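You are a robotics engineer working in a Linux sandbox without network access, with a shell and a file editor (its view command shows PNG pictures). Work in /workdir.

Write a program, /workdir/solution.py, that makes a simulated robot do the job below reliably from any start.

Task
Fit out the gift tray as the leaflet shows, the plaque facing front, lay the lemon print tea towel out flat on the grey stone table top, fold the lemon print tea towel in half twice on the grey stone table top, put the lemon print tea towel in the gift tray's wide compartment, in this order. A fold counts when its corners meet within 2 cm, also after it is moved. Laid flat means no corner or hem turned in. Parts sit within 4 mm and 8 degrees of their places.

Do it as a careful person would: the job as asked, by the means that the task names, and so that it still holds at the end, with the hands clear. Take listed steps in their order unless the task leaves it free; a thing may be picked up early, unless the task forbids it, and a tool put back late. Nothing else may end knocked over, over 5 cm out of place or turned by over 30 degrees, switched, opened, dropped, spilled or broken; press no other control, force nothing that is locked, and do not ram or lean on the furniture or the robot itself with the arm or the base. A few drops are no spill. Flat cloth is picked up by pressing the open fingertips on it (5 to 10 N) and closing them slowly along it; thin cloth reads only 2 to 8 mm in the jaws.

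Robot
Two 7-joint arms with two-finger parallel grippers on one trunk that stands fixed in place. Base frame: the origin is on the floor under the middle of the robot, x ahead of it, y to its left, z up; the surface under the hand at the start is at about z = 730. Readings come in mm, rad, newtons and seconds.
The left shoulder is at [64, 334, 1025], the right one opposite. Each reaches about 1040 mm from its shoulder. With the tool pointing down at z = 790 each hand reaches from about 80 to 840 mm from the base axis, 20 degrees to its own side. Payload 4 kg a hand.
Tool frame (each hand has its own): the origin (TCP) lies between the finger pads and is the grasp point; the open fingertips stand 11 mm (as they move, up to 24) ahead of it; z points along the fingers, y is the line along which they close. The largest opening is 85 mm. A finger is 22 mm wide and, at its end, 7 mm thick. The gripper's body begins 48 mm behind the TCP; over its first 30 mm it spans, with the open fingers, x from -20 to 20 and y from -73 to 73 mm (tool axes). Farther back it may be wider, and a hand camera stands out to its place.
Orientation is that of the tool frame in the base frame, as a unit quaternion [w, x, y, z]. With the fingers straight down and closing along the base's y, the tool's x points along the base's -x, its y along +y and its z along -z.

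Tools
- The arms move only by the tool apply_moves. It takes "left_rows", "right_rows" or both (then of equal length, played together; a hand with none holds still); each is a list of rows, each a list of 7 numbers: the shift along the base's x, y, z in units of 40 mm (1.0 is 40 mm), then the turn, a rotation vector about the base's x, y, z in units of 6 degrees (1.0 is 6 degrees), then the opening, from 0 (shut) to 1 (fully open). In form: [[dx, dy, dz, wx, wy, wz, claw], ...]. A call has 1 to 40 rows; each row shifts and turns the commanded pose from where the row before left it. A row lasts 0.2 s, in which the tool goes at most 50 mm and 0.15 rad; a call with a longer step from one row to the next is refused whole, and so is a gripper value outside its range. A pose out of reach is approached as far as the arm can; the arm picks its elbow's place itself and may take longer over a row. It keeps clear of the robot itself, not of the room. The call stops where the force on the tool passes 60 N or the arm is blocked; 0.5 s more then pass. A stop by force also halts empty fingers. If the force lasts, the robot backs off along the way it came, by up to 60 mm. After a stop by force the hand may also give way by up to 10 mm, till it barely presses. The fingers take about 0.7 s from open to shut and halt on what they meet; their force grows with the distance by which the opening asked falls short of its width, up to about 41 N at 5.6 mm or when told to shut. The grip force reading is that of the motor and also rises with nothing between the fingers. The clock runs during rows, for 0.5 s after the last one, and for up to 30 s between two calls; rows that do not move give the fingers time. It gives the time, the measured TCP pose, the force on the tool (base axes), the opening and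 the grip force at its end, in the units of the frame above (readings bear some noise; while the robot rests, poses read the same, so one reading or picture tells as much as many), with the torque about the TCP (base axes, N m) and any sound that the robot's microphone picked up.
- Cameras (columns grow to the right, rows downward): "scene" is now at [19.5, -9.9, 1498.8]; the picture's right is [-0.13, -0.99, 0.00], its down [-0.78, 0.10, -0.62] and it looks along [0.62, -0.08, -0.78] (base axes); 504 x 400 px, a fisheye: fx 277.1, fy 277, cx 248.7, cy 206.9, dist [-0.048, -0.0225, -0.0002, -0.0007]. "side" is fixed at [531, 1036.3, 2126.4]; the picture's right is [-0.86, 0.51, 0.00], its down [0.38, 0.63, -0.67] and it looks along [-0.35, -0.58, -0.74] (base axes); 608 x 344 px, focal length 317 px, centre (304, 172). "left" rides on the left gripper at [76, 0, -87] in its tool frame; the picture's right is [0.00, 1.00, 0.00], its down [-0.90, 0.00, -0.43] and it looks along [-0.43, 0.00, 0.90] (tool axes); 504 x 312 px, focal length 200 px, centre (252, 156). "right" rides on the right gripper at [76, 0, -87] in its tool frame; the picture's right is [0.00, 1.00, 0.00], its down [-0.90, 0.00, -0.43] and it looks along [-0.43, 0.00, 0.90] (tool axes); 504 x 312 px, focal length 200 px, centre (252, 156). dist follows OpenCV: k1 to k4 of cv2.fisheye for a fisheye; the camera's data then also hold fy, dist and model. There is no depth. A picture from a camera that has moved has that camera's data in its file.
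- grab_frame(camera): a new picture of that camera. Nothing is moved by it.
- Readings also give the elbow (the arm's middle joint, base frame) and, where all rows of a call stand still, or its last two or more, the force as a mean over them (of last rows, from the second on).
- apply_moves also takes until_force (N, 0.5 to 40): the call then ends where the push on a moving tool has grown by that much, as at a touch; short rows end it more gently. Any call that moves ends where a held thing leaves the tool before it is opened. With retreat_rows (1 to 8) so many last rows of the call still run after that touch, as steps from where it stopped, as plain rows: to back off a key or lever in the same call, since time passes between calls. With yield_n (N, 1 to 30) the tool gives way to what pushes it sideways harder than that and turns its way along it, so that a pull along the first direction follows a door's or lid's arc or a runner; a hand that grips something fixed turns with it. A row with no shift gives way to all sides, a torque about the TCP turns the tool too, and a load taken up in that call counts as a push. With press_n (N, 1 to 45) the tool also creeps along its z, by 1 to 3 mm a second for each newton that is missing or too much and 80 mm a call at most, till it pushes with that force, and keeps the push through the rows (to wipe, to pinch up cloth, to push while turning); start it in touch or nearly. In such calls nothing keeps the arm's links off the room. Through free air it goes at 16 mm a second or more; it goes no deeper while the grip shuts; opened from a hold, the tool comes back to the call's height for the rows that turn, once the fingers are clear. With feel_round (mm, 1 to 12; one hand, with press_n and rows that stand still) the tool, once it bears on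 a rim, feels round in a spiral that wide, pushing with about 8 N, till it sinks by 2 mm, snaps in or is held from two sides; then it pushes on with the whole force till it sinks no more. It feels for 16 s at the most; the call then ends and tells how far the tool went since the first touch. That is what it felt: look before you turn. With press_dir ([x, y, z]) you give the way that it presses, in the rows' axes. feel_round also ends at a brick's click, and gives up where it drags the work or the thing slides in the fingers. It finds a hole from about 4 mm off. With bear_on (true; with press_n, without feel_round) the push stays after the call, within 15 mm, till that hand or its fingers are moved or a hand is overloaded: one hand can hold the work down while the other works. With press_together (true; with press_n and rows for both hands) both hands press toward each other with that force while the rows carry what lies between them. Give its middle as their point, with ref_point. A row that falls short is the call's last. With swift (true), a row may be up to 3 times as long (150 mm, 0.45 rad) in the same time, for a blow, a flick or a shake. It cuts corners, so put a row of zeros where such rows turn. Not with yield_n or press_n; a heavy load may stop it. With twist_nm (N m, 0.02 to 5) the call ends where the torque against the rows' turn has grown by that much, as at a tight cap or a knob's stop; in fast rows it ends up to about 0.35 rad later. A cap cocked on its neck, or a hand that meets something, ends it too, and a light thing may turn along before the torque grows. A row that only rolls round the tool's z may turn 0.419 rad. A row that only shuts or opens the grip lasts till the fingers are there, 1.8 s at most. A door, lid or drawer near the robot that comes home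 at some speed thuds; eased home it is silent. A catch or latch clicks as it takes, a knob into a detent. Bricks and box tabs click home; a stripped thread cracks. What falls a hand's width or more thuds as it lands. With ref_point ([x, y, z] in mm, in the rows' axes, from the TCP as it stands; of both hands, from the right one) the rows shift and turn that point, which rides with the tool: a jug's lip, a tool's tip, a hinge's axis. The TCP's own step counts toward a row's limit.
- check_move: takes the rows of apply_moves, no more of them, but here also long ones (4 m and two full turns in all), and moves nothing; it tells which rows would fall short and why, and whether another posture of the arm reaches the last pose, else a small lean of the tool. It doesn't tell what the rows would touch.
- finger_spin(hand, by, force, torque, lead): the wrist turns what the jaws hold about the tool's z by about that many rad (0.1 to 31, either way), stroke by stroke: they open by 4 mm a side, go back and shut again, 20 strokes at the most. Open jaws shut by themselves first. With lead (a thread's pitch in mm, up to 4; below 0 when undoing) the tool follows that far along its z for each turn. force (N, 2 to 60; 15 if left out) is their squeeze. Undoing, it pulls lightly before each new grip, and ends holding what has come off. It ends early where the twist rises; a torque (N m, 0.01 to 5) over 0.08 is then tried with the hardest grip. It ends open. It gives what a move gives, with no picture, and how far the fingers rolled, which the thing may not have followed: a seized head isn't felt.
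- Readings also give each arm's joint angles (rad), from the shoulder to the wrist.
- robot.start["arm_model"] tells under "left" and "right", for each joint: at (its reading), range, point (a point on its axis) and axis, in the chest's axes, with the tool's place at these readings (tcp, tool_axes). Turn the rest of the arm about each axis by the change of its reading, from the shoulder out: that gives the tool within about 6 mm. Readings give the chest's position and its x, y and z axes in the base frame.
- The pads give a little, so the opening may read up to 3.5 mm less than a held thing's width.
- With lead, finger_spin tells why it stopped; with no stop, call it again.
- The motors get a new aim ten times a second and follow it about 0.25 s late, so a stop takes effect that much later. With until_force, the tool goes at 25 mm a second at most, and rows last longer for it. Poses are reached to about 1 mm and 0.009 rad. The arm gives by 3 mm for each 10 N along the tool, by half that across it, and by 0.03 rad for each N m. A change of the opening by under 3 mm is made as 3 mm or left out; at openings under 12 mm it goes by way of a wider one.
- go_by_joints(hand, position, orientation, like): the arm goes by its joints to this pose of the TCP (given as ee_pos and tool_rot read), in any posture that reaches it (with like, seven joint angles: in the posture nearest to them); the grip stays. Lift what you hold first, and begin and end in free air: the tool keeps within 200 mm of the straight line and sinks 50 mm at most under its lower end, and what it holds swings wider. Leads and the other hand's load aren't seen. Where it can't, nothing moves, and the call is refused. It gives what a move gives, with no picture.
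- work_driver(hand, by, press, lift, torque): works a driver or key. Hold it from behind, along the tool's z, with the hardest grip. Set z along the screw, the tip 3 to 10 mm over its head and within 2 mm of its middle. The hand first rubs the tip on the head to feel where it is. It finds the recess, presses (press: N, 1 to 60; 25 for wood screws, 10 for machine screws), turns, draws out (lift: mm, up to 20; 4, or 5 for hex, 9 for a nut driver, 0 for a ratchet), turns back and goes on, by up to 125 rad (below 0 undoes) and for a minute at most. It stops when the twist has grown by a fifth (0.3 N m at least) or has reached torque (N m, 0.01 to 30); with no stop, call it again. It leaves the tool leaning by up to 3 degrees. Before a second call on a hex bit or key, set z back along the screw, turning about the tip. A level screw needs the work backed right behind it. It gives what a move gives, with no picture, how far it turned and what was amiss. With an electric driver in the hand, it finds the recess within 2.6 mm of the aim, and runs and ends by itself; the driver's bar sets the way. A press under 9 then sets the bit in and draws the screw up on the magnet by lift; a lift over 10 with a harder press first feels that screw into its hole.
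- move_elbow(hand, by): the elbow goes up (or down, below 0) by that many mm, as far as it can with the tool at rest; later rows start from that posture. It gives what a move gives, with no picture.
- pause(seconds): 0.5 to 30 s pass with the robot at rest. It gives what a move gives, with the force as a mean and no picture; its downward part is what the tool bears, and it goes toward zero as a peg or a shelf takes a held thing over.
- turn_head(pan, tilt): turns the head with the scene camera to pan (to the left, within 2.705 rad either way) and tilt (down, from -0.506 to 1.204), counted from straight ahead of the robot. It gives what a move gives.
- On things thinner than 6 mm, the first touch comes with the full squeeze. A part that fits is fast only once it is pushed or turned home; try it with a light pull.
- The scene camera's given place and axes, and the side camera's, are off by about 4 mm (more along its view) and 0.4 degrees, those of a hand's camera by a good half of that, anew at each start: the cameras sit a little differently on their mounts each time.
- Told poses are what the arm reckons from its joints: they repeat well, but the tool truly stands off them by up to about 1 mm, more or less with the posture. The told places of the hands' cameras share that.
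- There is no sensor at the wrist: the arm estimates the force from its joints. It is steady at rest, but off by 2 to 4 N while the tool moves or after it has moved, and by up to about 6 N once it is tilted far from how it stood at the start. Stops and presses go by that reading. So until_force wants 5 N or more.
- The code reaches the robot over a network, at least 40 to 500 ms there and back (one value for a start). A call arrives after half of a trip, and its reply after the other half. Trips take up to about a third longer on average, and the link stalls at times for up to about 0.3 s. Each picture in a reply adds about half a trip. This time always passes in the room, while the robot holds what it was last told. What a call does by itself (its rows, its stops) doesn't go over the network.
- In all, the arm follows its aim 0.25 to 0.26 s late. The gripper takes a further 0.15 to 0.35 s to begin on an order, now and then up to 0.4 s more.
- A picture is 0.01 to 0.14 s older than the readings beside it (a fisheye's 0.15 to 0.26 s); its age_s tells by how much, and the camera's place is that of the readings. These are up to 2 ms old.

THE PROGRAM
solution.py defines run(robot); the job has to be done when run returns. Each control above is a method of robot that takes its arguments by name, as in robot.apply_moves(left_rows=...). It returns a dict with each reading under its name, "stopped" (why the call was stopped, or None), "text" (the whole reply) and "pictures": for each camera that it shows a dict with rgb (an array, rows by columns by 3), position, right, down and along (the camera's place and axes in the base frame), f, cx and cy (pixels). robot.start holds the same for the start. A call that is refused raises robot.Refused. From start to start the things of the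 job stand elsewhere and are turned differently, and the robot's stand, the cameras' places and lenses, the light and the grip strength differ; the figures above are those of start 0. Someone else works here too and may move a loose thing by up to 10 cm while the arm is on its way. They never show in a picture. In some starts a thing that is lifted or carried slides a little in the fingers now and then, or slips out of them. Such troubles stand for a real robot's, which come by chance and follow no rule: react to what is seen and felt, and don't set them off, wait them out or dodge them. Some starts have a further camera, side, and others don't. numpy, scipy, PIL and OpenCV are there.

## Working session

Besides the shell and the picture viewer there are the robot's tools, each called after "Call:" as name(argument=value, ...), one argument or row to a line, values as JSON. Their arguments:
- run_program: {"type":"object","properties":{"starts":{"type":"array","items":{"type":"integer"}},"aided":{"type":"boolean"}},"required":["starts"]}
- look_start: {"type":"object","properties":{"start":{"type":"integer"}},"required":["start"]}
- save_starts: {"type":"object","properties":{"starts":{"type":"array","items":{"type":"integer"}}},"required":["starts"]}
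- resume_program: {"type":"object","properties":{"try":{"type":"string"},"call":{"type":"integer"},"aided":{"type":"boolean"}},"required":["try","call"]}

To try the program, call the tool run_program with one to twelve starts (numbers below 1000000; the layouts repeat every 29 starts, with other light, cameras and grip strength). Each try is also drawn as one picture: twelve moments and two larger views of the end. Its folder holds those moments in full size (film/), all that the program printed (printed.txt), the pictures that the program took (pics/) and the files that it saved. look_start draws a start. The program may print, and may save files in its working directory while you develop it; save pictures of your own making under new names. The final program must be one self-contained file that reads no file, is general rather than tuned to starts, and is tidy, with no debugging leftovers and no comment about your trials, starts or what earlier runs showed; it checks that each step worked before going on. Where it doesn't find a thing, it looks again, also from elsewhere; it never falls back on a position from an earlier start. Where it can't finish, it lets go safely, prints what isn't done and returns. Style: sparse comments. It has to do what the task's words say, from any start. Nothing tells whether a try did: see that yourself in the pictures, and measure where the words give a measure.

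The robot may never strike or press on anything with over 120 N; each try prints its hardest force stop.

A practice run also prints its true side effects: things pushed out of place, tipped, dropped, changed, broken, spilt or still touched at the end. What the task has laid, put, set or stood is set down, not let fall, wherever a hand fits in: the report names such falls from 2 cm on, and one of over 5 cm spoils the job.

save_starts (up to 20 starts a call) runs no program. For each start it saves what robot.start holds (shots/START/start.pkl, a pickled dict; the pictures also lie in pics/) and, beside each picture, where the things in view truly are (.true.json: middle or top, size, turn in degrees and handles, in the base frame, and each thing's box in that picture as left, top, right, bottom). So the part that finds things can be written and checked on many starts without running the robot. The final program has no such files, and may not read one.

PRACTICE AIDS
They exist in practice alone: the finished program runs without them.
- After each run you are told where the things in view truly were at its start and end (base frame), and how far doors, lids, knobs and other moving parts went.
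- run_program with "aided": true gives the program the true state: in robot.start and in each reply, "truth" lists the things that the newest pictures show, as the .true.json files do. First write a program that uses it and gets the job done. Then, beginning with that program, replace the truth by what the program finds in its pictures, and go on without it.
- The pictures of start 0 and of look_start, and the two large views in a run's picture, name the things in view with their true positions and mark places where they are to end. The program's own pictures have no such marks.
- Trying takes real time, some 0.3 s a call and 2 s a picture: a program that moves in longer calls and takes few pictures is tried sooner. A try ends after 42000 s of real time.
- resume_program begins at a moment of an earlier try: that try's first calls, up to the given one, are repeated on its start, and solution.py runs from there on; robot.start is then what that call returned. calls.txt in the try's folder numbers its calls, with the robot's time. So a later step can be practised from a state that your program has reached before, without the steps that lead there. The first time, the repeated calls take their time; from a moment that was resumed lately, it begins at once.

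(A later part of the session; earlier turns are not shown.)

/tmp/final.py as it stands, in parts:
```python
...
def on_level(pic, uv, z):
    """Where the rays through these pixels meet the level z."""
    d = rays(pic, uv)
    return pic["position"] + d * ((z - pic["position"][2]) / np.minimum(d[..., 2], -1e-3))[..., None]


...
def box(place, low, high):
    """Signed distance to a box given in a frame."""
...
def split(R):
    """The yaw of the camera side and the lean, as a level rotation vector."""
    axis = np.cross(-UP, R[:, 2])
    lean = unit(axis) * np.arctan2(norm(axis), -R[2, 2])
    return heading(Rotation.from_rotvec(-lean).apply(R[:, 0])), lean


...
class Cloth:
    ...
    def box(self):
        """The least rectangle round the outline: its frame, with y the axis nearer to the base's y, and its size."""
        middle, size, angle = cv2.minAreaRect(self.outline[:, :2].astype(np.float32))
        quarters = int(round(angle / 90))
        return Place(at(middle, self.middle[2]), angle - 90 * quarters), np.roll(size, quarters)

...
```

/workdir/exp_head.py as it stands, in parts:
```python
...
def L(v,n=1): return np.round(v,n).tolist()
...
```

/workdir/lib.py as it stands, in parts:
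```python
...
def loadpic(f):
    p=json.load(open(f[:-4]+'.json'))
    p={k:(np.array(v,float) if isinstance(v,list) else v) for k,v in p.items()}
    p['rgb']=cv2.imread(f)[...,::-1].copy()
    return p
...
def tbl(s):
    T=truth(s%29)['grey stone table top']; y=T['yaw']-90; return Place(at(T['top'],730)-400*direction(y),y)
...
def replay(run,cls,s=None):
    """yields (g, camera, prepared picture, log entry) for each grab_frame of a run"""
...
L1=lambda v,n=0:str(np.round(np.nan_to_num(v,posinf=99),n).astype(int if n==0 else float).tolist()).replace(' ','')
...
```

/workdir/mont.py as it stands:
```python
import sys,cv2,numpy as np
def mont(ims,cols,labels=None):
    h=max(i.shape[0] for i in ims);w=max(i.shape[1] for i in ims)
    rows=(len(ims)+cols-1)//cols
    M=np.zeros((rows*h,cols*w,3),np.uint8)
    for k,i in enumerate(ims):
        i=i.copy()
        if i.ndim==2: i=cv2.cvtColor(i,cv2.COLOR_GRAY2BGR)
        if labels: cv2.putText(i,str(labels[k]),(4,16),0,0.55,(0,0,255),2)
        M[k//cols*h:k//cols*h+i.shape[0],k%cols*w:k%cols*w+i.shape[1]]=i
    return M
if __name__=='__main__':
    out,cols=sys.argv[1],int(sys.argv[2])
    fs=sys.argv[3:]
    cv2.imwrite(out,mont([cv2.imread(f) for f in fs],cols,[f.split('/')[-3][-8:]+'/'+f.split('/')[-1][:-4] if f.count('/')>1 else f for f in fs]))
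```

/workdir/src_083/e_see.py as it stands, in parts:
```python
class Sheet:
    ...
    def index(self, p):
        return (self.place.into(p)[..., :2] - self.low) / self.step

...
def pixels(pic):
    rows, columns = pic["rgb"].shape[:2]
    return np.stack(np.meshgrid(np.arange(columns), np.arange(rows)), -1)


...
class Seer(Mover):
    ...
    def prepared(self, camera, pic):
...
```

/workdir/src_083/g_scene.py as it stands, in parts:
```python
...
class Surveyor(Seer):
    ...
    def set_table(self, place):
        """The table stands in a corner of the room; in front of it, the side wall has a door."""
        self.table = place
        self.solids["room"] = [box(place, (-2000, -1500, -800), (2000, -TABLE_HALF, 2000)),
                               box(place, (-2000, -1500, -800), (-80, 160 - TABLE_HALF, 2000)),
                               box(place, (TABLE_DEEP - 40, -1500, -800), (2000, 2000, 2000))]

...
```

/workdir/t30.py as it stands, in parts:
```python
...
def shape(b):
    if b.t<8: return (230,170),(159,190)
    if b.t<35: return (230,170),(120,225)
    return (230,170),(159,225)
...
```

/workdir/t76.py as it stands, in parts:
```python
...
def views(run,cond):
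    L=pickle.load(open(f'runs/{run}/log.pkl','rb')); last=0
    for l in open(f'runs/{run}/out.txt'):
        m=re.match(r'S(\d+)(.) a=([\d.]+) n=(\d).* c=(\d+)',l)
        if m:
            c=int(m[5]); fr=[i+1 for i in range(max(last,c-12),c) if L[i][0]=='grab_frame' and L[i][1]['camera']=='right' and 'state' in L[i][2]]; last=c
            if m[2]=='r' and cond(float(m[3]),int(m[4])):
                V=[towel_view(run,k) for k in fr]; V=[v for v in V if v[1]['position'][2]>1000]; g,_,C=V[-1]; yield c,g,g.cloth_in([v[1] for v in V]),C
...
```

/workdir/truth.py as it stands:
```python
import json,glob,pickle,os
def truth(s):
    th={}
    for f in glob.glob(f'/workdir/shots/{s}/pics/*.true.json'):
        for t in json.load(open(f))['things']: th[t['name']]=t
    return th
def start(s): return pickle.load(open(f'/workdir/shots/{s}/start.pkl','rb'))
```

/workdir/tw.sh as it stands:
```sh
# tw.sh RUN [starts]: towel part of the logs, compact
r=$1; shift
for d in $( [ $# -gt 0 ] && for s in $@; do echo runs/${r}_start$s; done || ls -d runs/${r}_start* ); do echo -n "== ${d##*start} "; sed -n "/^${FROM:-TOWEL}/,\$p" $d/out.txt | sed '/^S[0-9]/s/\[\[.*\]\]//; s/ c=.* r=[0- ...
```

```bash
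cd /workdir && ./tw.sh 084 223 224 225 226 227 228; grep -h "STOWED\|DONE" runs/084*/out.txt
```

```text
== 223  slid board seen [-2.7,4.3,0.2] 386 -18 F 4 |S1 0.34 n=0 0.32| f64 220 -90|S2 0.47 n=2 0.47| f0 288 -90|S3 0.65 n=1 0.64| f0 332 0|S4 0.64 n=1 0.63| f124 206 90|S5 0.36 n=0 0.35| loosen|S6 0.32 n=1 0.32| f0 314 -90|S7 0.31 n=0 0.32| f0 298 -90|S8 0.28 n=0 0.28| loosen|S9 0.32 n=0 0.32| f0 328 0|S10 0.57 n=2 0.57| f56 246 90|S11 0.87 n=4 [308,391,309,379] [0,7,10,-1] 0.84| smooth 72 377|S12 0.98 n=4 [307,432,311,440] [1,7,5,1] 0.97| curl0 2.9 true [2,1,1] c=402| curl3 9.3 true [8,-5,15] c=406| curl1 6.4 true [6,-2,1] c=409| curl2 5.6 true [3,0,4] c=413|S13 0.98 n=4 [442,303,436,312] [0,1,6,3] 0.97| shear 11|S14 0.51 n=2 0.51|FOLD1 [227,320,227,312] 0.95 [35,99] [14,0] gap [27,42] c=442|X f2 the corners of the fold do not meet|S15 0.51 n=2 0.51| f56 285 -90|S16 0.48 n=3 0.48| f55 286 -90|S17 0.48 n=2 0.48| loosen|S18 0.39 n=0 0.38| f0 346 0|S19 0.62 n=1 0.6| f145 212 -90|S20 0.36 n=2 0.35| f0 276 -90|S21 0.93 n=3 0.91| smooth 58 390|S22 0.95 n=3 0.94| smooth 39 425|S23 0.96 n=3 0.95| smooth 42 419|S24 0.94 n=3 0.93| f55 408 -180|S25 0.74 n=3 0.75| smooth 71 212|S26 0.92 n=2 0.9| smooth 35 293|S27 0.94 n=2 0.93| smooth 22 263|S28 0.96 n=2 0.95| f71 275 -90|S29 0.78 n=3 0.77| smooth 106 330|S30 0.99 n=3 0.98| smooth 17 424|S31 1.00 n=3 0.99| FLIP| f0 277 -90|S32 0.86 n=1 0.84| f60 281 90|S33 0.93 n=3 0.93| smooth 52 395|S34 1.00 n=3 0.99| curl2 5.7 true [5,-4,6] c=734| curl1 23.2 true [27,0,22] c=738| crimp -> [-9,2,22]| curl1 26.5 true [32,2,22] c=750|S35 0.99 n=3 0.97| smooth 23 422|S36 1.00 n=3 1.0| curl2 6.0 true [5,-5,6] c=770| curl1 27.2 true [31,1,22] c=774| crimp -> [0,1,10]| curl1 10.5 true [6,-2,10] c=785| curl3 16.1 true [32,1,1] c=791| crimp -> [6,-6,1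]| curl3 20.8 true [22,-3,1] c=804|S37 1.01 n=3 0.99|FAILED Late()|
== 224  slid board seen [-3.5,-1.2,0.9] 435 2 F 2 | slid board seen [-3,-1.6,0.9] 224 0 F 3 |S1 0.32 n=0 0.32| f0 170 -90|S2 0.69 n=1 0.67| f82 231 90|S3 0.77 n=3 0.75| smooth 121 327|S4 1.00 n=3 0.99| f55 417 0|S5 0.76 n=4 [231,441,231,445] [5,6,5,2] 0.75| smooth 77 215|S6 0.97 n=4 [283,444,276,442] [5,1,3,1] 0.95| smooth 35 295|S7 1.00 n=5 0.98| f55 412 -180|S8 0.76 n=4 [231,455,229,437] [7,4,4,5] 0.75| smooth 79 215|S9 0.98 n=4 [278,452,292,442] [3,4,4,2] 0.96| smooth 31 293|S10 1.01 n=4 [307,449,303,437] [7,5,4,2] 0.99| curl0 3.2 true [1,2,1] c=385| curl3 3.3 true [7,1,1] c=390| curl1 3.9 true [4,5,1] c=393| curl2 2.3 true [2,2,1] c=397|S11 1.01 n=4 [307,449,303,439] [5,5,4,0] 0.99| shear -11|S12 0.52 n=2 0.52|FOLD1 [228,322,228,318] 0.99 [1,8] [0,1] gap [4,8] c=422| traced c=435 [[-110,146,1],[-113,148,2],[-121,-160,29],[-136,-156,18]] [[47,-134,7],[-99,-137,9]] 3.6 2.8|S13l a=0.49 n=1 0.5 85.2 2.8| unroll c=446 [[-108,149,1],[-111,150,3],[-103,107,40],[-116,103,38]] [[80,86,5],[-78,107,12]] 12.0 2.8| unroll c=449 [[-107,150,1],[-110,151,3],[-103,107,40],[-116,102,38]] [[83,130,54],[-78,107,12]] 38.0 2.8|S14 0.26 n=1 0.26|FOLD2 [230,160,228,163] 0.98 [10,7] gap 13 c=458| slid tray seen [1.2,-0.1,0.1] 56 -77 F 3 |S15 0.26 n=1 0.27|FOLD2 [229,160,229,163] 0.98 [11,8] gap 12 c=488| traced c=502 15 [[-112,65,11],[-111,69,15],[-104,72,22],[-111,65,20]] [[-83,57,11],[85,64,7]] 5.2 4.4| has_all True 5.2 c=504|TRAY 1.00 [223,136,212,164] [13,3] gap 12 [[-116,-104,7],[-122,-102,8],[-124,-97,13],[-114,-102,16]] 35 c=517|STOWED| slid tray seen [1.7,0.3,0.6] 55 77 F 4 | slid board seen [-5.4,-2.3,0.4] 430 -4 F 3 |DONE|END gap 12 [[-116,-105,7],[-120,-103,8],[-123,-98,13],[-113,-103,15]]|
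== 225  slid board seen [-9.9,-9.4,1.3] 453 -2 F 3 |S1 0.32 n=0 0.3| f70 215 -90|S2 0.48 n=2 0.47| f0 206 -90|S3 0.86 n=1 0.84| f0 377 0|S4 0.91 n=2 0.89| f55 420 -180|S5 0.75 n=2 0.76| smooth 77 215|S6 0.93 n=2 0.96| FLIP| f0 279 90|S7 0.87 n=2 0.85| f54 281 -90|S8 0.85 n=4 [309,365,304,374] [5,4,8,5] 0.84| smooth 77 359|S9 1.02 n=4 [307,439,307,446] [3,2,7,5] 1.0| curl2 3.9 true [3,-4,1] c=339| curl1 13.3 true [15,4,13] c=342| crimp -> [-4,9,9]| curl1 12.9 true [11,7,9] c=353| curl3 4.6 true [3,1,2] c=359| curl0 3.1 true [3,1,1] c=362|S10 1.02 n=4 [308,440,302,449] [4,2,1,4] 1.0| shear -11|S11 0.52 n=2 0.52|FOLD1 [227,321,224,326] 0.98 [1,11] [-3,-1] gap [12,18] c=386| traced c=398 [[-122,-156,22],[-119,-157,22],[-121,146,1],[-126,156,5]] [[46,-135,6],[-98,-141,9]] 3.8 2.8|S12l a=0.51 n=1 0.52 84.7 2.8| unroll c=410 [[-115,117,31],[-112,116,35],[-126,151,1],[-128,159,3]] [[80,103,14],[-89,117,14]] 2.4 2.8| unroll c=413 [[-116,117,31],[-113,116,34],[-127,151,1],[-128,159,3]] [[79,153,52],[-89,118,14]] 38.1 2.8|S13 0.26 n=1 0.27|FOLD2 [231,160,224,164] 0.97 [8,11] gap 25 c=421| slid tray seen [1.2,-0.4,0.7] 416 7 F 6 |S14 0.27 n=0 0.27|FOLD2 [231,160,226,165] 0.97 [8,15] gap 25 c=446| traced c=460 19 [[-106,75,28],[-98,70,24],[-113,72,13],[-110,78,27]] [[-83,57,12],[83,65,5]] 4.5 4.5| has_all True 4.5 c=462|TRAY 1.00 [229,145,212,172] [8,13] gap 34 [[-123,-96,34],[-111,-86,33],[-124,-107,9],[-124,-100,32]] 49 c=474|STOWED| slid tray seen [0.6,-0.2,0.5] 412 -7 F 4 | slid board seen [-12.7,-17.7,1] 428 1 F 4 |DONE|END gap 38 [[-141,-102,36],[-130,-91,36],[-142,-112,7],[-142,-105,34]]|
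== 226  slid board seen [-5,2.3,-0] 429 6 F 2 |S1 0.35 n=1 0.34| f0 244 90|S2 0.66 n=1 0.64| f55 319 -90|S3 0.75 n=2 0.73| f56 393 0|S4 0.77 n=4 [235,433,238,452] [3,5,9,2] hem=0.99 0.76| smooth 74 218|S5 0.97 n=4 [274,446,275,451] [4,3,5,2] 0.95| smooth 36 300|S6 1.00 n=4 [299,446,304,437] [3,3,4,1] 0.97| curl2 1.2 true [-2,-8,1] c=328| curl1 3.8 true [3,3,1] c=332| curl3 3.7 true [4,1,1] c=335| curl0 1.3 true [1,-1,1] c=341|S7 1.00 n=4 [297,446,301,440] [3,3,5,2] 0.97| shear 10|S8 0.52 n=2 0.52|FOLD1 [230,321,229,316] 0.98 [1,3] [-1,1] gap [4,8] c=365|S9 0.51 n=2 0.5|FOLD1 [222,314,232,317] 0.98 [0,3] [0,1] gap [3,7] c=379| traced c=391 [[-120,129,3],[-113,127,1],[-78,-182,15],[-77,-176,24]] [[86,-135,7],[-50,-158,8]] 6.4 2.9|S10l a=0.51 n=1 0.5 84.7 2.9| unroll c=402 [[-114,134,3],[-109,133,1],[-118,91,33],[-114,91,35]] [[83,102,7],[-85,90,14]] 1.1 2.9| unroll c=405 [[-111,133,3],[-107,133,1],[-118,90,32],[-114,91,35]] [[78,148,53],[-85,90,13]] 38.5 2.9|S11 0.27 n=0 0.27|FOLD2 [231,159,235,160] 0.97 [31,1] gap 32 c=415|X stow the corners of the fold do not meet|S12 0.27 n=0 0.27| f0 206 90|S13 0.30 n=2 0.29| loosen|S14 0.26 n=1 0.26| f0 223 90|S15 0.44 n=1 0.44| f0 292 -90|S16 0.28 n=1 0.28| loosen|S17 0.23 n=0 0.22| f0 209 90|S18 0.35 n=1 0.35| f0 270 90|S19 0.52 n=1 0.52| f0 230 90|S20 0.67 n=0 0.66| f62 322 90|S21 0.60 n=2 0.59| f79 378 -180|S22 0.66 n=4 [195,451,187,438] [5,2,4,10] hem=0.98 0.65| smooth 117 197|S23 0.89 n=3 0.88| smooth 82 238|S24 0.95 n=3 0.93| smooth 25 284|S25 0.97 n=3 0.95| f54 409 0|S26 0.78 n=4 [230,438,247,450] [1,9,7,4] 0.77| smooth 77 219|S27 0.97 n=4 [291,446,274,446] [1,4,5,4] 0.95| smooth 33 291|S28 1.00 n=4 [302,446,297,442] [1,6,6,4] 0.98| curl1 3.5 true [-1,-7,1] c=713| curl2 3.9 true [3,3,1] c=717| curl0 4.9 true [4,5,7] c=723| curl3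 11.3 true [6,-2,15] c=727| crimp -> [-2,2,2]| curl3 11.2 true [10,5,2] c=746|S29 1.01 n=3 0.98| f53 276 90|S30 0.88 n=3 0.86| smooth 72 367|S31 1.01 n=4 [301,443,303,446] [0,5,1,5] 0.99| curl1 1.9 true [-4,-4,1] c=787| curl2 2.0 true [3,0,1] c=791| curl0 5.6 true [6,0,1] c=797| curl3 7.9 true [7,3,5] c=801|S32 1.01 n=4 [303,441,305,443] [1,5,1,4] hem=0.99 0.99| shear -24|S33 0.54 n=3 0.53|FOLD1 [233,327,222,323] 0.92 [43,99] [39,6] gap [43,55] c=824|X f2 the corners of the fold do not meet|S34 0.54 n=3 0.53|FAILED Late()|
== 227  slid board seen [-5.6,-7.3,0.3] 442 0 F 3 |S1 0.32 n=0 0.31| loosen|S2 0.24 n=1 0.22| f0 155 -90|UNWIND right 1.2 273 [-0.3,1.3,-2.1,1.8,1.3,2.1,3.1] [0.1,0.2,-0,1.5,0,1.4,-0]|S3 0.29 n=3 0.3| f0 260 90|S4 0.32 n=0 0.33| f0 244 90|S5 0.46 n=1 0.46| f0 316 -90| PD a thing slips out of the fingers|S6 0.47 n=1 0.47| f0 319 -90|S7 0.35 n=2 0.36| loosen|S8 0.37 n=1 0.36| f0 316 90|S9 0.63 n=2 0.64| f56 257 90|S10 0.84 n=4 [308,382,310,371] [0,4,4,3] 0.85| smooth 77 360|S11 1.00 n=4 [303,461,309,442] [1,5,-5,2] hem=0.98 0.99| f55 418 -180|S12 0.78 n=4 [249,447,231,438] [0,5,0,4] 0.78| smooth 80 219|S13 0.98 n=4 [272,450,312,442] [-1,5,0,0] 0.97| smooth 39 265|S14 1.00 n=4 [306,447,309,441] [1,5,1,1] 0.97| curl1 2.5 true [1,0,3] c=487| curl2 1.9 true [-1,-1,1] c=492| curl0 4.0 true [2,3,1] c=499| curl3 6.9 true [4,1,7] c=503|S15 1.00 n=4 [303,449,306,441] [1,4,0,2] 0.97| shear -18|S16 0.51 n=2 0.51|FOLD1 [225,311,222,324] 0.97 [0,10] [0,-1] gap [10,12] c=527| traced c=539 [[-121,-150,22],[-120,-155,25],[-120,150,1],[-119,157,7]] [[47,-131,7],[-96,-135,10]] 6.4 2.8|S17l a=0.50 n=1 0.5 85.1 2.8| unroll c=550 [[-117,118,30],[-114,118,39],[-121,158,1],[-119,166,6]] [[59,105,6],[-90,122,15]] 2.1 4.4| unroll c=553 [[-117,118,30],[-114,119,39],[-121,158,1],[-119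,166,8]] [[60,151,51],[-90,122,14]] 38.0 4.4|S18 0.26 n=0 0.27|FOLD2 [231,163,217,166] 0.95 [27,10] gap 20 c=561|X stow the corners of the fold do not meet|S19 0.26 n=1 0.27| f0 177 -90|S20 0.34 n=1 0.34| f0 218 90|S21 0.22 n=1 0.23| loosen|S22 0.41 n=1 0.39| f0 325 0|S23 0.49 n=1 0.49| f0 380 0|S24 0.49 n=2 0.47| f0 237 90|S25 0.42 n=1 0.43| loosen|S26 0.46 n=1 0.45| f0 344 0|S27 0.88 n=1 0.84| f0 374 0|S28 0.75 n=2 0.74| f55 377 -180|S29 0.81 n=3 0.79| smooth 60 232|S30 0.97 n=4 [291,443,286,448] [2,4,1,3] 0.96| smooth 26 294|S31 0.98 n=4 [303,439,300,437] [3,2,3,2] 0.97| curl1 4.0 true [3,4,3] c=768|UNWIND right 1.6 769 [2.1,-0.3,2.4,1.5,0.2,1.4,-0.2] [0.1,0.2,0,1.5,-0,1.4,0]| curl2 4.7 true [2,2,9] c=784| curl0 3.1 true [0,0,1] c=788| curl3 14.1 true [6,2,18] c=791| crimp -> [-1,0,1]| curl3 13.8 true [12,1,1] c=805| crimp -> [-4,-1,1]| curl3 12.9 true [12,0,1] c=819|S32 0.99 n=4 [296,439,302,442] [1,3,1,3] 0.97| shear -18|S33 0.51 n=2 0.51|FOLD1 [224,317,224,313] 0.98 [0,0] [-1,-3] gap [5,13] c=842| traced c=853 [[-114,145,2],[-118,146,5],[-112,-161,29],[-117,-158,24]] [[47,-131,8],[-95,-135,7]] 3.9 2.8|S34l a=0.49 n=1 0.5 85.1 2.8| unroll c=864 [[-114,148,2],[-116,149,7],[-103,110,42],[-104,108,38]] [[80,111,7],[-85,110,10]] 2.3 3.2| unroll c=867 [[-114,148,2],[-116,150,7],[-103,110,42],[-104,109,38]] [[77,158,52],[-84,111,10]] 38.9 3.2|S35 0.26 n=1 0.26|FOLD2 [229,157,218,158] 0.98 [8,8] gap 13 c=876| slid tray seen [-0.1,-0.4,0.4] 380 0 F 4 |S36 0.26 n=1 0.27|FOLD2 [228,156,222,158] 0.98 [8,8] gap 13 c=900| traced c=914 72 [[-160,48,1],[-166,48,4],[-108,83,28],[-110,71,31]] [[-81,53,9],[82,64,7]] 6.0 2.3| has_all True 4.8 c=916|TRAY 1.00 [221,123,235,178] [7,13] gap 81 [[-50,-114,17],[-64,-128,7],[-129,-97,12],[-119,-103,26]] 51 c=928|STOWED| slid tray seen [-0.3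,-1.4,-0.1] 378 1 F 6 | slid board seen [-7,-12.1,0.3] 423 0 F 3 | slid board seen [-5.3,-9.5,0.2] 303 4 F 4 |DONE|END gap 80 [[-50,-114,17],[-64,-129,7],[-128,-98,12],[-119,-103,26]]|
== 228  slid board seen [-2,-4.3,-0] 464 -7 F 2 |S1 0.36 n=1 0.35| f0 230 90|S2 0.40 n=1 0.4| f0 211 90|S3 0.42 n=1 0.42| f113 219 -90|S4 0.25 n=1 0.25| loosen|S5 0.42 n=0 0.42| f0 314 90|S6 0.52 n=0 0.5| f0 343 0|S7 0.75 n=2 0.73| f57 418 -180|S8 0.76 n=4 [216,449,227,446] [7,3,1,6] 0.76| smooth 91 215|S9 0.96 n=3 0.94| smooth 50 259|S10 1.01 n=3 0.99| f55 282 90|S11 0.85 n=4 [295,384,304,375] [7,2,3,3] hem=0.98 0.83| smooth 68 364|S12 1.01 n=4 [294,447,307,448] [8,3,1,2] 1.0| curl1 2.6 true [3,1,1] c=450| curl2 -6.6 true [16,15,1] c=453| curl0 2.8 true [2,0,1] c=459| curl3 16.0 true [29,4,1] c=462| crimp -> [25,1,1]| curl3 25.3 true [37,6,1] c=475|S13 1.01 n=3 1.0| FLIP| f0 418 -180|S14 0.80 n=1 0.79| f54 422 0|S15 0.77 n=4 [225,446,234,450] [3,12,5,1] 0.75| smooth 79 217|S16 0.99 n=4 [293,435,286,445] [4,6,0,2] 0.98| smooth 27 295|S17 1.02 n=4 [297,448,309,443] [3,8,3,2] 1.0| curl2 1.4 true [2,0,1] c=546| curl1 4.3 true [5,-2,1] c=550| curl3 24.1 true [32,-3,17] c=553| crimp -> [-2,-7,6]| curl3 10.5 true [9,-7,6] c=566| curl0 3.4 true [1,-1,1] c=569|S18 1.02 n=4 [309,447,307,446] [4,2,3,1] 0.99| shear 10|S19 0.52 n=2 0.51|FOLD1 [225,321,227,316] 0.98 [-1,0] [6,0] gap [6,12] c=598|UNWIND right 1.6 598 [2.9,0.2,2.1,2.1,-0,0.9,-0.7] [0.2,0.2,0.1,1.5,-0,1.4,0]|S20 0.52 n=2 0.51|FOLD1 [223,323,230,317] 0.98 [-1,0] [4,0] gap [4,11] c=623| traced c=635 [[-79,-171,24],[-76,-177,30],[-121,128,8],[-113,130,1]] [[84,-136,5],[-55,-151,10]] 4.1 2.7|S21l a=0.50 n=1 0.51 85.3 2.7| unroll c=646 [[-115,96,37],[-111,97,45],[-103,128,5],[-96,134,1]] [[87,115,5],[-90,99,15]] 2.4 2.7| unroll c=649 [[-115,96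,37],[-111,97,45],[-101,127,5],[-94,134,1]] [[80,162,51],[-90,99,15]] 38.4 2.7|S22 0.27 n=1 0.27|FOLD2 [229,142,247,165] 0.93 [17,0] gap 27 c=659|X stow the corners of the fold do not meet|S23 0.27 n=1 0.27| f0 207 90|S24 0.26 n=1 0.26| loosen|S25 0.30 n=0 0.3| f0 347 0|S26 0.31 n=1 0.31| f0 442 0|S27 0.33 n=1 0.33| loosen|S28 0.33 n=0 0.33| f0 330 0|S29 0.29 n=0 0.29| loosen|S30 0.38 n=0 0.38| f0 369 0|S31 0.72 n=2 0.7|FAILED Late()|
STOWED c=435 r=2641
DONE c=463 r=2762
STOWED c=696 r=4782
DONE c=722 r=4899
STOWED c=399 r=2337
DONE c=427 r=2489
STOWED c=517 r=3016
DONE c=545 r=3161
STOWED c=474 r=3684
DONE c=501 r=3864
STOWED c=928 r=7276
DONE c=967 r=7370
```

```bash
cd /workdir && cat src/e_see.py && cat > t79.py <<'E'
from t76 import *
ims=[];labs=[]
for k,(c,g,cl,C) in enumerate(views('084_start220',lambda a,n:True)):
    if k in (0,1,3,12,15,25):
        im=np.clip(cl.colour*150,0,255).astype(np.uint8)[...,::-1].copy(); ix=lambda p:tuple(int(v) for v in np.round(cl.sheet.index(p)[::-1]))
        for p in cl.outline: cv2.circle(im,ix(p),1,(255,0,255),-1)
        j=int(np.clip(cl.sheet.index(C.mean(0))[1]-190,0,im.shape[1]-380)); ims.append(im[10:330,j:j+380][::-1,::-1]); labs.append('%d'%c); print(g.grey)
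cv2.imwrite('v/b.png',mont(ims,3,labs))
E
python3 t79.py
```

```text
class Sheet:
    """A level grid for pictures drawn from straight above."""

    def __init__(self, place, low, high, step):
        self.place, self.low, self.step = place, np.array(low, float), step
        a, b = np.meshgrid(*(np.arange(low[i], high[i], step) for i in (0, 1)), indexing="ij")
        self.points = place.out(np.stack([a, b, 0 * a], -1))

    def index(self, p):
        return (self.place.into(p)[..., :2] - self.low) / self.step

    def point(self, index):
        flat = np.asarray(index, float) * self.step + self.low
        return self.place.out(np.concatenate([flat, 0 * flat[..., :1]], -1))

    def sample(self, image, p):
        index = self.index(p)
        values = ndimage.map_coordinates(np.asarray(image, np.float32), index.reshape(-1, 2).T, order=1)
        return values.reshape(index.shape[:-1])

    def glare(self, colour):
        return cv2.GaussianBlur(colour[..., 2], (0, 0), 16 / self.step)

    def draw(self, pics, height=0.0):
        """Colours at this height, each from the picture that shows the spot best, and where there are any."""
        points = self.points + height * UP
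        colour, best = np.ones(points.shape, np.float32), np.zeros(points.shape[:2])
        for pic in pics:
            uv = project(pic, points).astype(np.float32)
            line = pic["position"] - points
            far = np.linalg.norm(line, axis=-1)
            worth = cv2.remap(pic["free"], uv[..., 0], uv[..., 1], cv2.INTER_NEAREST) * (line[..., 2] / far) ** 2 / far
            seen = cv2.remap(pic["colour"], uv[..., 0], uv[..., 1], cv2.INTER_CUBIC, borderMode=cv2.BORDER_REPLICATE)
            if len(pics) > 1:
                worth /= 1 + 60 * np.maximum(self.glare(seen) - 1.08, 0)
            colour[worth > best] = seen[worth > best]
            best = np.maximum(best, worth)
        return np.maximum(colour, 0.01), best > 0


def pixels(pic):
    rows, columns = pic["rgb"].shape[:2]
    return np.stack(np.meshgrid(np.arange(columns), np.arange(rows)), -1)


def free_of(pic, points, radii):
    """The pixels that none of these spheres cover."""
    small = rays(pic, pixels(pic)[1::3, 1::3])
    small /= np.linalg.norm(small, axis=-1, keepdims=True)
    line = points - pic["position"]
    far = np.linalg.norm(line, axis=-1)
    outside = far > radii + 12
    reach = np.cos(np.arcsin(radii[outside] / far[outside]))
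    free = ~(small @ (line / far[:, None])[outside].T > reach).any(-1)
    free = cv2.erode(free.astype(np.uint8), np.ones((3, 3)))
    return cv2.resize(free, pic["rgb"].shape[1::-1], interpolation=cv2.INTER_NEAREST)


def grey_of(rgb):
    """The commonest nearly grey colour among these pixels."""
    rgb = rgb[(rgb.min(-1) > 40) & (rgb.max(-1) < 250)].astype(float)
    cast = np.log(rgb[:, [0, 2]] / rgb[:, [1]])
    middle = np.zeros(2)
    for radius in (0.22, 0.12, 0.07, 0.05):
        near = np.linalg.norm(cast - middle, axis=1) < radius
        if near.sum() < 50:
            return np.full(3, 150.0)
        middle = np.median(cast[near], 0)
    return np.median(rgb[near], 0)


def tints(colour, blur=0.0):
    """How light, how much more yellow than blue, and how much more red than green."""
    r, g, b = np.moveaxis(cv2.GaussianBlur(colour, (0, 0), blur) if blur else colour, -1, 0)
    light = (r + g + b) / 3
    return light, ((r + g) / 2 - b) / (light + 0.05), (r - g) / (r + g + 0.1)


def disc(radius):
    r = max(int(round(radius)), 1)
    return cv2.getStructuringElement(cv2.MORPH_ELLIPSE, (2 * r + 1, 2 * r + 1))


def opened(mask, radius):
    return cv2.morphologyEx(mask.astype(np.uint8), cv2.MORPH_OPEN, disc(radius)) > 0


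def closed(mask, radius):
    return cv2.morphologyEx(mask.astype(np.uint8), cv2.MORPH_CLOSE, disc(radius)) > 0


def near(mask, pixels_off):
    return cv2.distanceTransform((~mask).astype(np.uint8), cv2.DIST_L2, 5) <= pixels_off


def blobs(mask, least=1):
    """The connected parts of a mask, the largest first."""
    labels, _ = ndimage.label(mask)
    sizes = np.bincount(labels.ravel())[1:]
    return [labels == i + 1 for i in np.argsort(-sizes)[:25] if sizes[i] >= least]


class Seer(Mover):
    """Adds to each picture its colours relative to the table's grey, and what the arms leave free."""

    def __init__(self, robot):
        super().__init__(robot)
        self.grey = {}

    def prepared(self, camera, pic):
        pic = dict(pic)
        for key in ("position", "right", "down", "along"):
            pic[key] = np.array(pic[key], float)
        points, radii = [], []
        for h in HANDS:
            (p, R), hand = self.pose(h), hand_balls(self.width(h))
            hand = hand[(hand[:, 2] > -90) | (h != camera)]
            points.append(hand[:, :3] @ R.T + p)
            radii.append(hand[:, 3] + (2 if h == camera else 8))
            if h != camera:
                joints = [p - HAND_LENGTH * R[:, 2], self.now[h + "_elbow"], self.arm[h].shoulder]
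                points += [np.linspace(a, b, 12) for a, b in zip(joints, joints[1:])]
                radii.append(np.full(24, 58.0))
        pic["free"] = free_of(pic, np.vstack(points), np.concatenate(radii))
        spots = on_level(pic, pixels(pic)[::3, ::3], self.floor())
        bare = (box(self.table, (20, -570, -5), (600, 570, 5))(spots) < 0) & (self.room(spots + UP) > 20)
        rgb = pic["rgb"][::3, ::3][bare & (pic["free"][::3, ::3] > 0)]
        if camera not in self.grey:
            self.grey[camera] = grey_of(rgb)
        colour = rgb / self.grey[camera]
        grey = colour[np.ptp(colour, axis=1) < 0.07 * colour[:, 1], 1]
        level = np.median(grey) if len(grey) > 500 else 1.0
        pic["colour"] = (pic["rgb"] / self.grey[camera] / level).astype(np.float32)
        return pic

    def frame(self, camera):
        return self.prepared(camera, super().frame(camera))
{'scene': array([151., 147., 145.]), 'right': array([226., 224., 224.]), 'left': array([235., 234., 237.])}
{'scene': array([151., 147., 145.]), 'right': array([226., 224., 224.]), 'left': array([235., 234., 237.])}
{'scene': array([151., 147., 145.]), 'right': array([226., 224., 224.]), 'left': array([235., 234., 237.])}
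{'scene': array([151., 147., 145.]), 'right': array([226., 224., 224.]), 'left': array([235., 234., 237.])}
{'scene': array([151., 147., 145.]), 'right': array([226., 224., 224.]), 'left': array([235., 234., 237.])}
{'scene': array([151., 147., 145.]), 'right': array([226., 224., 224.]), 'left': array([235., 234., 237.])}
```

View /workdir/v/b.png

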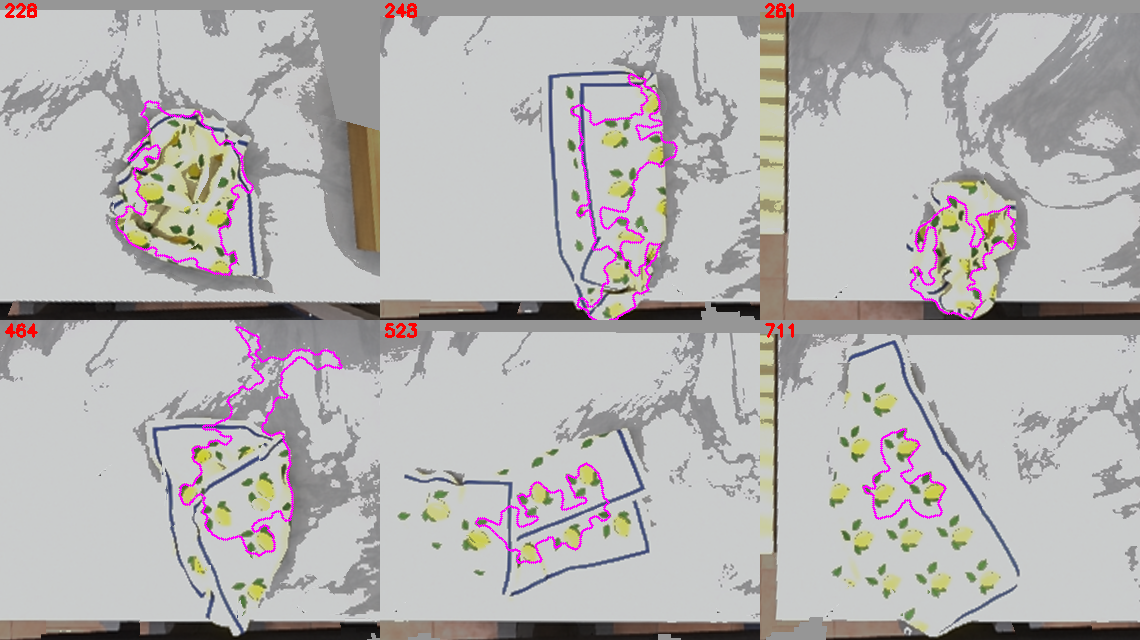

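```bash
cd /workdir && cat sb.py | head -30; cat > t80.py <<'E'
import pickle,glob,numpy as np
out=[]
for f in sorted(glob.glob('runs/0[6-8]*/log.pkl')):
    try: L=pickle.load(open(f,'rb'))
    except: continue
    S=next((e[2]['state'] for e in L[::-1] if 'state' in e[2]),None)
    if S: out.append((f.split('start')[1].split('/')[0][:3],int(S['grey']['right'][1]),int(S['grey'].get('left',[0,0])[1])))
d={a:(b,c) for a,b,c in out}
print(sorted((v,k) for k,v in d.items()))
E
python3 t80.py; ls runs/084_start220/pics | wc -l; ls shots | wc -l
```

```text
"""sb.py RUN scale cols start:first-last[:cam] ...: grabbed pictures of several starts"""
from lib import *
k=float(sys.argv[2]); sel=[]
for a in sys.argv[4:]:
    s,r,*cam=a.split(':'); run=f'{sys.argv[1]}_start{s}'; lo,hi=map(int,(r+'-'+r).split('-')[:2]); L=pickle.load(open(f'runs/{run}/log.pkl','rb'))
    fs=[f for f in sorted(glob.glob(f'runs/{run}/pics/*.png')) if not os.path.basename(f).startswith('000')]
    idx=[i+1 for i,e in enumerate(L) if e[0]=='grab_frame']
    if len(fs)!=len(idx): print('count',len(fs),len(idx))
    sel+=[(f,f'{s} {c} {f[-9:-4]}') for f,c in zip(fs[-len(idx):],idx) if lo<=c<=hi and (not cam or cam[0] in f.split('/')[-1])]
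cv2.imwrite('v/b.png',mont([cv2.resize(cv2.imread(f)[20:280,62:442],None,fx=k,fy=k,interpolation=cv2.INTER_AREA) for f,c in sel],int(sys.argv[3]),[c for f,c in sel]))
[((116, 113), '228'), ((125, 118), '192'), ((135, 171), '194'), ((144, 134), '204'), ((144, 170), '196'), ((146, 183), '181'), ((147, 122), '147'), ((147, 150), '201'), ((149, 145), '203'), ((153, 139), '226'), ((156, 163), '152'), ((156, 186), '183'), ((158, 153), '191'), ((161, 149), '66'), ((163, 221), '219'), ((164, 160), '187'), ((164, 172), '185'), ((164, 173), '186'), ((166, 121), '145'), ((167, 156), '217'), ((167, 168), '182'), ((168, 175), '224'), ((169, 162), '223'), ((171, 141), '153'), ((172, 174), '151'), ((173, 183), '190'), ((176, 0), '149'), ((179, 0), '156'), ((180, 0), '146'), ((180, 146), '221'), ((183, 0), '200'), ((186, 188), '155'), ((194, 156), '222'), ((196, 191), '202'), ((207, 190), '188'), ((209, 177), '225'), ((212, 169), '150'), ((212, 171), '227'), ((212, 175), '218'), ((222, 142), '193'), ((224, 234), '220')]
210
29
```

```bash
cd /workdir && cat > t81.py <<'E'
from lib import *
run='084_start220'; L=pickle.load(open(f'runs/{run}/log.pkl','rb'))
fs=[f for f in sorted(glob.glob(f'runs/{run}/pics/*.png')) if not os.path.basename(f).startswith('000')]
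idx=[i+1 for i,e in enumerate(L) if e[0]=='grab_frame']; d=dict(zip(idx,fs[-len(idx):]))
print([(c,d[c].split('_')[-1][0]) for c in idx if 200<c<260 or 515<c<525 or 700<c<712])
sel=[f'runs/{run}/pics/000_scene.png',f'runs/{run}/pics/000_left.png']+[d[c] for c in idx if 514<c<524][:2]+[d[c] for c in idx if 700<c<712][:2]
cv2.imwrite('v/b.png',mont([cv2.imread(f)[:312] for f in sel],3,[f[-13:] for f in sel]))
E
python3 t81.py
```

```text
[(209, 'r'), (211, 's'), (222, 's'), (226, 'r'), (228, 'r'), (246, 'r'), (248, 'r'), (521, 'r'), (523, 'r'), (708, 'r'), (711, 'r')]
```

View /workdir/v/b.png

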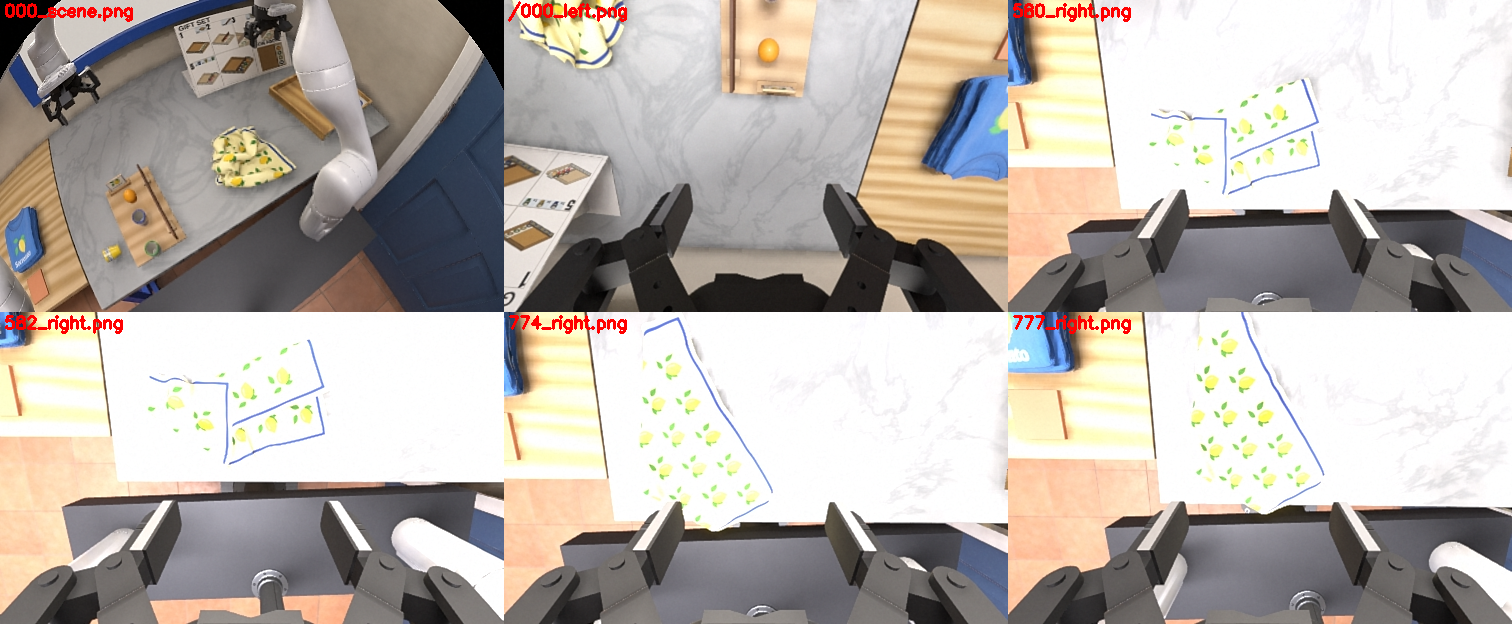

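```bash
cd /workdir && cat > t82.py <<'E'
from lib import *
run=sys.argv[1]; s=int(run.split('start')[1]); g,F=replay(run,Seer); g.set_table(tbl(s))
for cam,f,now,e in F[::int(sys.argv[2])]:
    pic=loadpic(f); g.now=now; p=g.prepared(cam,pic); sp=on_level(p,pixels(p)[::3,::3],730); bare=(box(g.table,(20,-570,-5),(600,570,5))(sp)<0)&(p['free'][::3,::3]>0); rgb=pic['rgb'][::3,::3][bare].astype(float)
    gr=rgb[np.ptp(rgb,axis=1)<0.07*rgb[:,1],1]; lin=(pic['rgb']/255.)**2.2
    print(f.split('/')[-1][:5],L1(pic['position']),L1(pic['along'],1),'table',L1(np.percentile(gr,[20,50,80])) if len(gr) else '','mean %.0f lin %.2f burnt %.2f'%(pic['rgb'].mean(),lin.mean(),(pic['rgb'].min(-1)>248).mean()))
E
python3 t82.py 084_start220 4; sed -n '/def view_pose/,/def gaze/p' src/d_motion.py src/g_scene.py src/e_see.py src/f_fit.py | head -70
```

```text
    def view_pose(self, h, target, distance, yaws=None, pitch=15.0):
        """A pose whose camera has the target in the part of the picture that the fingers leave free."""
        arm, best = self.arm[h], (np.inf, None)
        base = arm.azimuth(target)
        for rank, yaw in enumerate(base + np.arange(-150, 151, 30) if yaws is None else yaws):
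            for extra in (0, -15, 15, 30, 45):
                R = tool(yaw, pitch + extra)
                p = target - distance * (R @ unit([-0.22, 0, 1])) - R @ CAMERA_AT
                cost = self.cost(h, p, R, JAW, room=35) + abs(extra) / 25
                cost += np.degrees(norm(rotvec(R @ self.aim[h][1].T))) / 250 if yaws is None else rank / 10
                best = min(best, (cost, (p, R)), key=lambda b: b[0])
        if best[1] is None:
            raise Trouble(f"no view of {np.round(target)} for the {h} hand")
        return best[1]

    def look(self, h, target, distance, yaws=None, pitch=15.0):
        p, R = self.view_pose(h, np.asarray(target, float), distance, yaws, pitch)
        self.travel(h, p, R, min(p[2], 880), None if h in self.load else JAW)
        return self.frame(h)

    def park(self, h, wide=20):
        arm = self.arm[h]
        u, v, z = self.table.into(at(arm.shoulder + 420 * direction(wide if h == "left" else -wide), 1080))
        p = self.table.out([u, max(v, -440), z])
        self.travel(h, p, tool(arm.azimuth(p)), 880)


LEVEL = 730.0
TABLE_DEEP, TABLE_HALF = 800.0, 600.0
TABLE_EDGES = np.vstack([edge([0, -560, 0], [0, 560, 0], [-1, 0, 0], 29), edge([30, TABLE_HALF, 0], [700, TABLE_HALF, 0], [0, 1, 0], 16)])
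LEAFLET_EDGES = np.vstack([edge([-195, -96, 3], [195, -96, 3], [0, -135, -262], 10),
                           edge([-210, -85, 24], [-210, 20, 228], [-1, 0, 0], 8), edge([210, -85, 24], [210, 20, 228], [1, 0, 0], 6)])
BOARD_HALF, BOARD_TOP = np.array([85.0, 140.0]), 8.0
BOARD_EDGES = rectangle(6 * UP, BOARD_HALF, (22, 14))
TRAY_FLOOR, INSERT_TOP, TRAY_TOP = 6.0, 18.0, 36.0
RINGS = {"blue": (100, -98), "yellow": (100, -40), "green": (100, 18), "orange": (100, 76)}
RING_RADIUS = 23.2
SLOT, GROOVES = (100, 116), (54, 0)
TRAY_EDGES = np.vstack([np.r_[at(ring, INSERT_TOP) + RING_RADIUS * direction(a), -direction(a)]
                        for ring in RINGS.values() for a in range(0, 360, 10)])
TRAY_RIM = rectangle(TRAY_TOP * UP, (150, 138), (24, 24))
HUES = {"blue": (238, 42, 0.18), "green": (115, 42, 0.18), "yellow": (53, 13, 0.4), "orange": (29, 12, 0.66),
        "wood": (27, 14, 0.25)}


def likeness(colour, name, saturation=None):
    """From 0 to 1: how much each pixel has the named colour."""
    if name == "brown":
        r, g, b = np.moveaxis(np.log(cv2.GaussianBlur(colour, (0, 0), 0.8) + 0.03), -1, 0)
        return ramp(r - g, 0.09, 0.21) * ramp(r - 2 * g + b - 0.06 * np.maximum(r, -1), -0.04, 0.04) * ramp(g - b, -0.04, 0.04)
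    hue, width, least = HUES[name]
    least = saturation or least
    hsv = cv2.cvtColor(colour, cv2.COLOR_RGB2HSV)
    return ramp(-abs(wrap(hsv[..., 0] - hue)), -1.2 * width, -0.8 * width) * ramp(hsv[..., 1], least - 0.1, least + 0.1)


def stone(colour):
    light, yellow, red = tints(colour)
    return ramp(-np.hypot(yellow, 3 * red), -0.45, -0.08) * ramp(light, 0.35, 0.8)


def remounted(pic, mount):
    """The picture with its camera shifted (mm) and turned (degrees) in its own axes."""
    axes = np.array([pic["right"], pic["down"], pic["along"]])
    right, down, along = Rotation.from_rotvec(np.radians(mount[3:])).as_matrix() @ axes
    return dict(pic, position=pic["position"] + mount[:3] @ axes, right=right, down=down, along=along)


class Surveyor(Seer):
    """Finds the table and what stands on it."""Traceback (most recent call last):
  File "/workdir/t82.py", line 2, in <module>
    run=sys.argv[1]; s=int(run.split('start')[1]); g,F=replay(run,Seer); g.set_table(tbl(s))
                                                                         ^^^^^^^^^^^
AttributeError: 'Seer' object has no attribute 'set_table'
```

```bash
cd /workdir && sed -i 's/replay(run,Seer)/replay(run,Finder)/' t82.py && python3 t82.py 084_start220 5
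```

```text
006_s [16,-21,1497] [0.6,-0.2,-0.8] table [136,150,161] mean 122 lin 0.25 burnt 0.00
020_r [380,156,1131] [-0.2,-0.1,-1.0] table [245,254,255] mean 186 lin 0.61 burnt 0.28
038_r [402,-666,943] [0.0,-0.4,-0.9] table [209,233,255] mean 182 lin 0.56 burnt 0.08
074_r [399,48,913] [0.4,0.1,-0.9] table [250,255,255] mean 214 lin 0.76 burnt 0.45
116_r [533,-819,931] [-0.2,0.1,-1.0] table [195,218,246] mean 150 lin 0.40 burnt 0.04
138_r [332,78,914] [-0.4,0.0,-0.9] table [235,253,255] mean 171 lin 0.54 burnt 0.22
186_r [419,9,913] [-0.4,0.0,-0.9] table [232,254,255] mean 196 lin 0.67 burnt 0.36
230_r [518,-652,879] [-0.7,-0.0,-0.7] table [253,255,255] mean 143 lin 0.39 burnt 0.10
266_r [408,1,1171] [-0.2,0.0,-1.0] table [252,255,255] mean 200 lin 0.68 burnt 0.43
306_r [320,-140,1169] [-0.2,0.0,-1.0] table [234,253,255] mean 180 lin 0.57 burnt 0.25
368_r [408,2,1170] [-0.2,0.0,-1.0] table [252,255,255] mean 200 lin 0.69 burnt 0.46
406_r [408,2,1166] [-0.2,0.0,-1.0] table [236,247,255] mean 193 lin 0.64 burnt 0.23
453_r [434,-195,1170] [-0.2,0.0,-1.0] table [249,255,255] mean 206 lin 0.72 burnt 0.49
516_r [408,3,1170] [-0.2,0.0,-1.0] table [250,254,255] mean 199 lin 0.68 burnt 0.42
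564_r [409,2,1169] [-0.2,0.0,-1.0] table [254,255,255] mean 201 lin 0.69 burnt 0.49
594_r [417,-166,1170] [-0.2,0.0,-1.0] table [218,236,255] mean 188 lin 0.60 burnt 0.20
645_r [404,-162,1169] [-0.2,0.0,-1.0] table [250,255,255] mean 202 lin 0.69 burnt 0.46
704_r [408,2,1169] [-0.2,0.0,-1.0] table [245,254,255] mean 197 lin 0.67 burnt 0.37
741_r [392,-15,1169] [-0.2,0.0,-1.0] table [250,254,255] mean 198 lin 0.67 burnt 0.41
788_r [407,2,1164] [-0.2,0.0,-1.0] table [252,255,255] mean 200 lin 0.68 burnt 0.44
829_r [305,153,1168] [-0.2,0.0,-1.0] table [244,254,255] mean 186 lin 0.60 burnt 0.25
```

```bash
cd /workdir && cat t70.py; python3 t70.py 084 225:386+421+446+474 227:876+928 217:381+435 222:524 227:561 221:601 228:659
```

```text
"""t70.py RUN start:call... : top view with outline, squared corners, true corners"""
from lib import *
ims=[];labs=[]
for a in sys.argv[2:]:
    s,c=a.split(':'); run=f'{sys.argv[1]}_start{s}'
    V=[towel_view(run,int(k)) for k in c.split('+')]; g,pic,C=V[-1]
    cl=g.cloth_in([v[1] for v in V]); m=cl.middle; half=215;res=1.15
    im=ortho(V[0][1],m,half,res,733)
    px=lambda p:(int((m[1]-p[1])/res+half/res),int((m[0]-p[0])/res+half/res))
    for p in cl.outline: cv2.circle(im,px(p),1,(0,0,255),-1)
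    for p in cl.squared(): cv2.circle(im,px(p),4,(0,160,0),2)
    for p in C: cv2.circle(im,px(p),3,(255,0,255),1)
    ims.append(im);labs.append(a)
cv2.imwrite('v/b.png',mont(ims,min(4,len(ims)),labs))
```

```bash
cd /workdir && python3 t70.py 084 225:386 225:421 225:446 222:524 227:561 221:601 228:659 226:415
```

```text
(no output)
```

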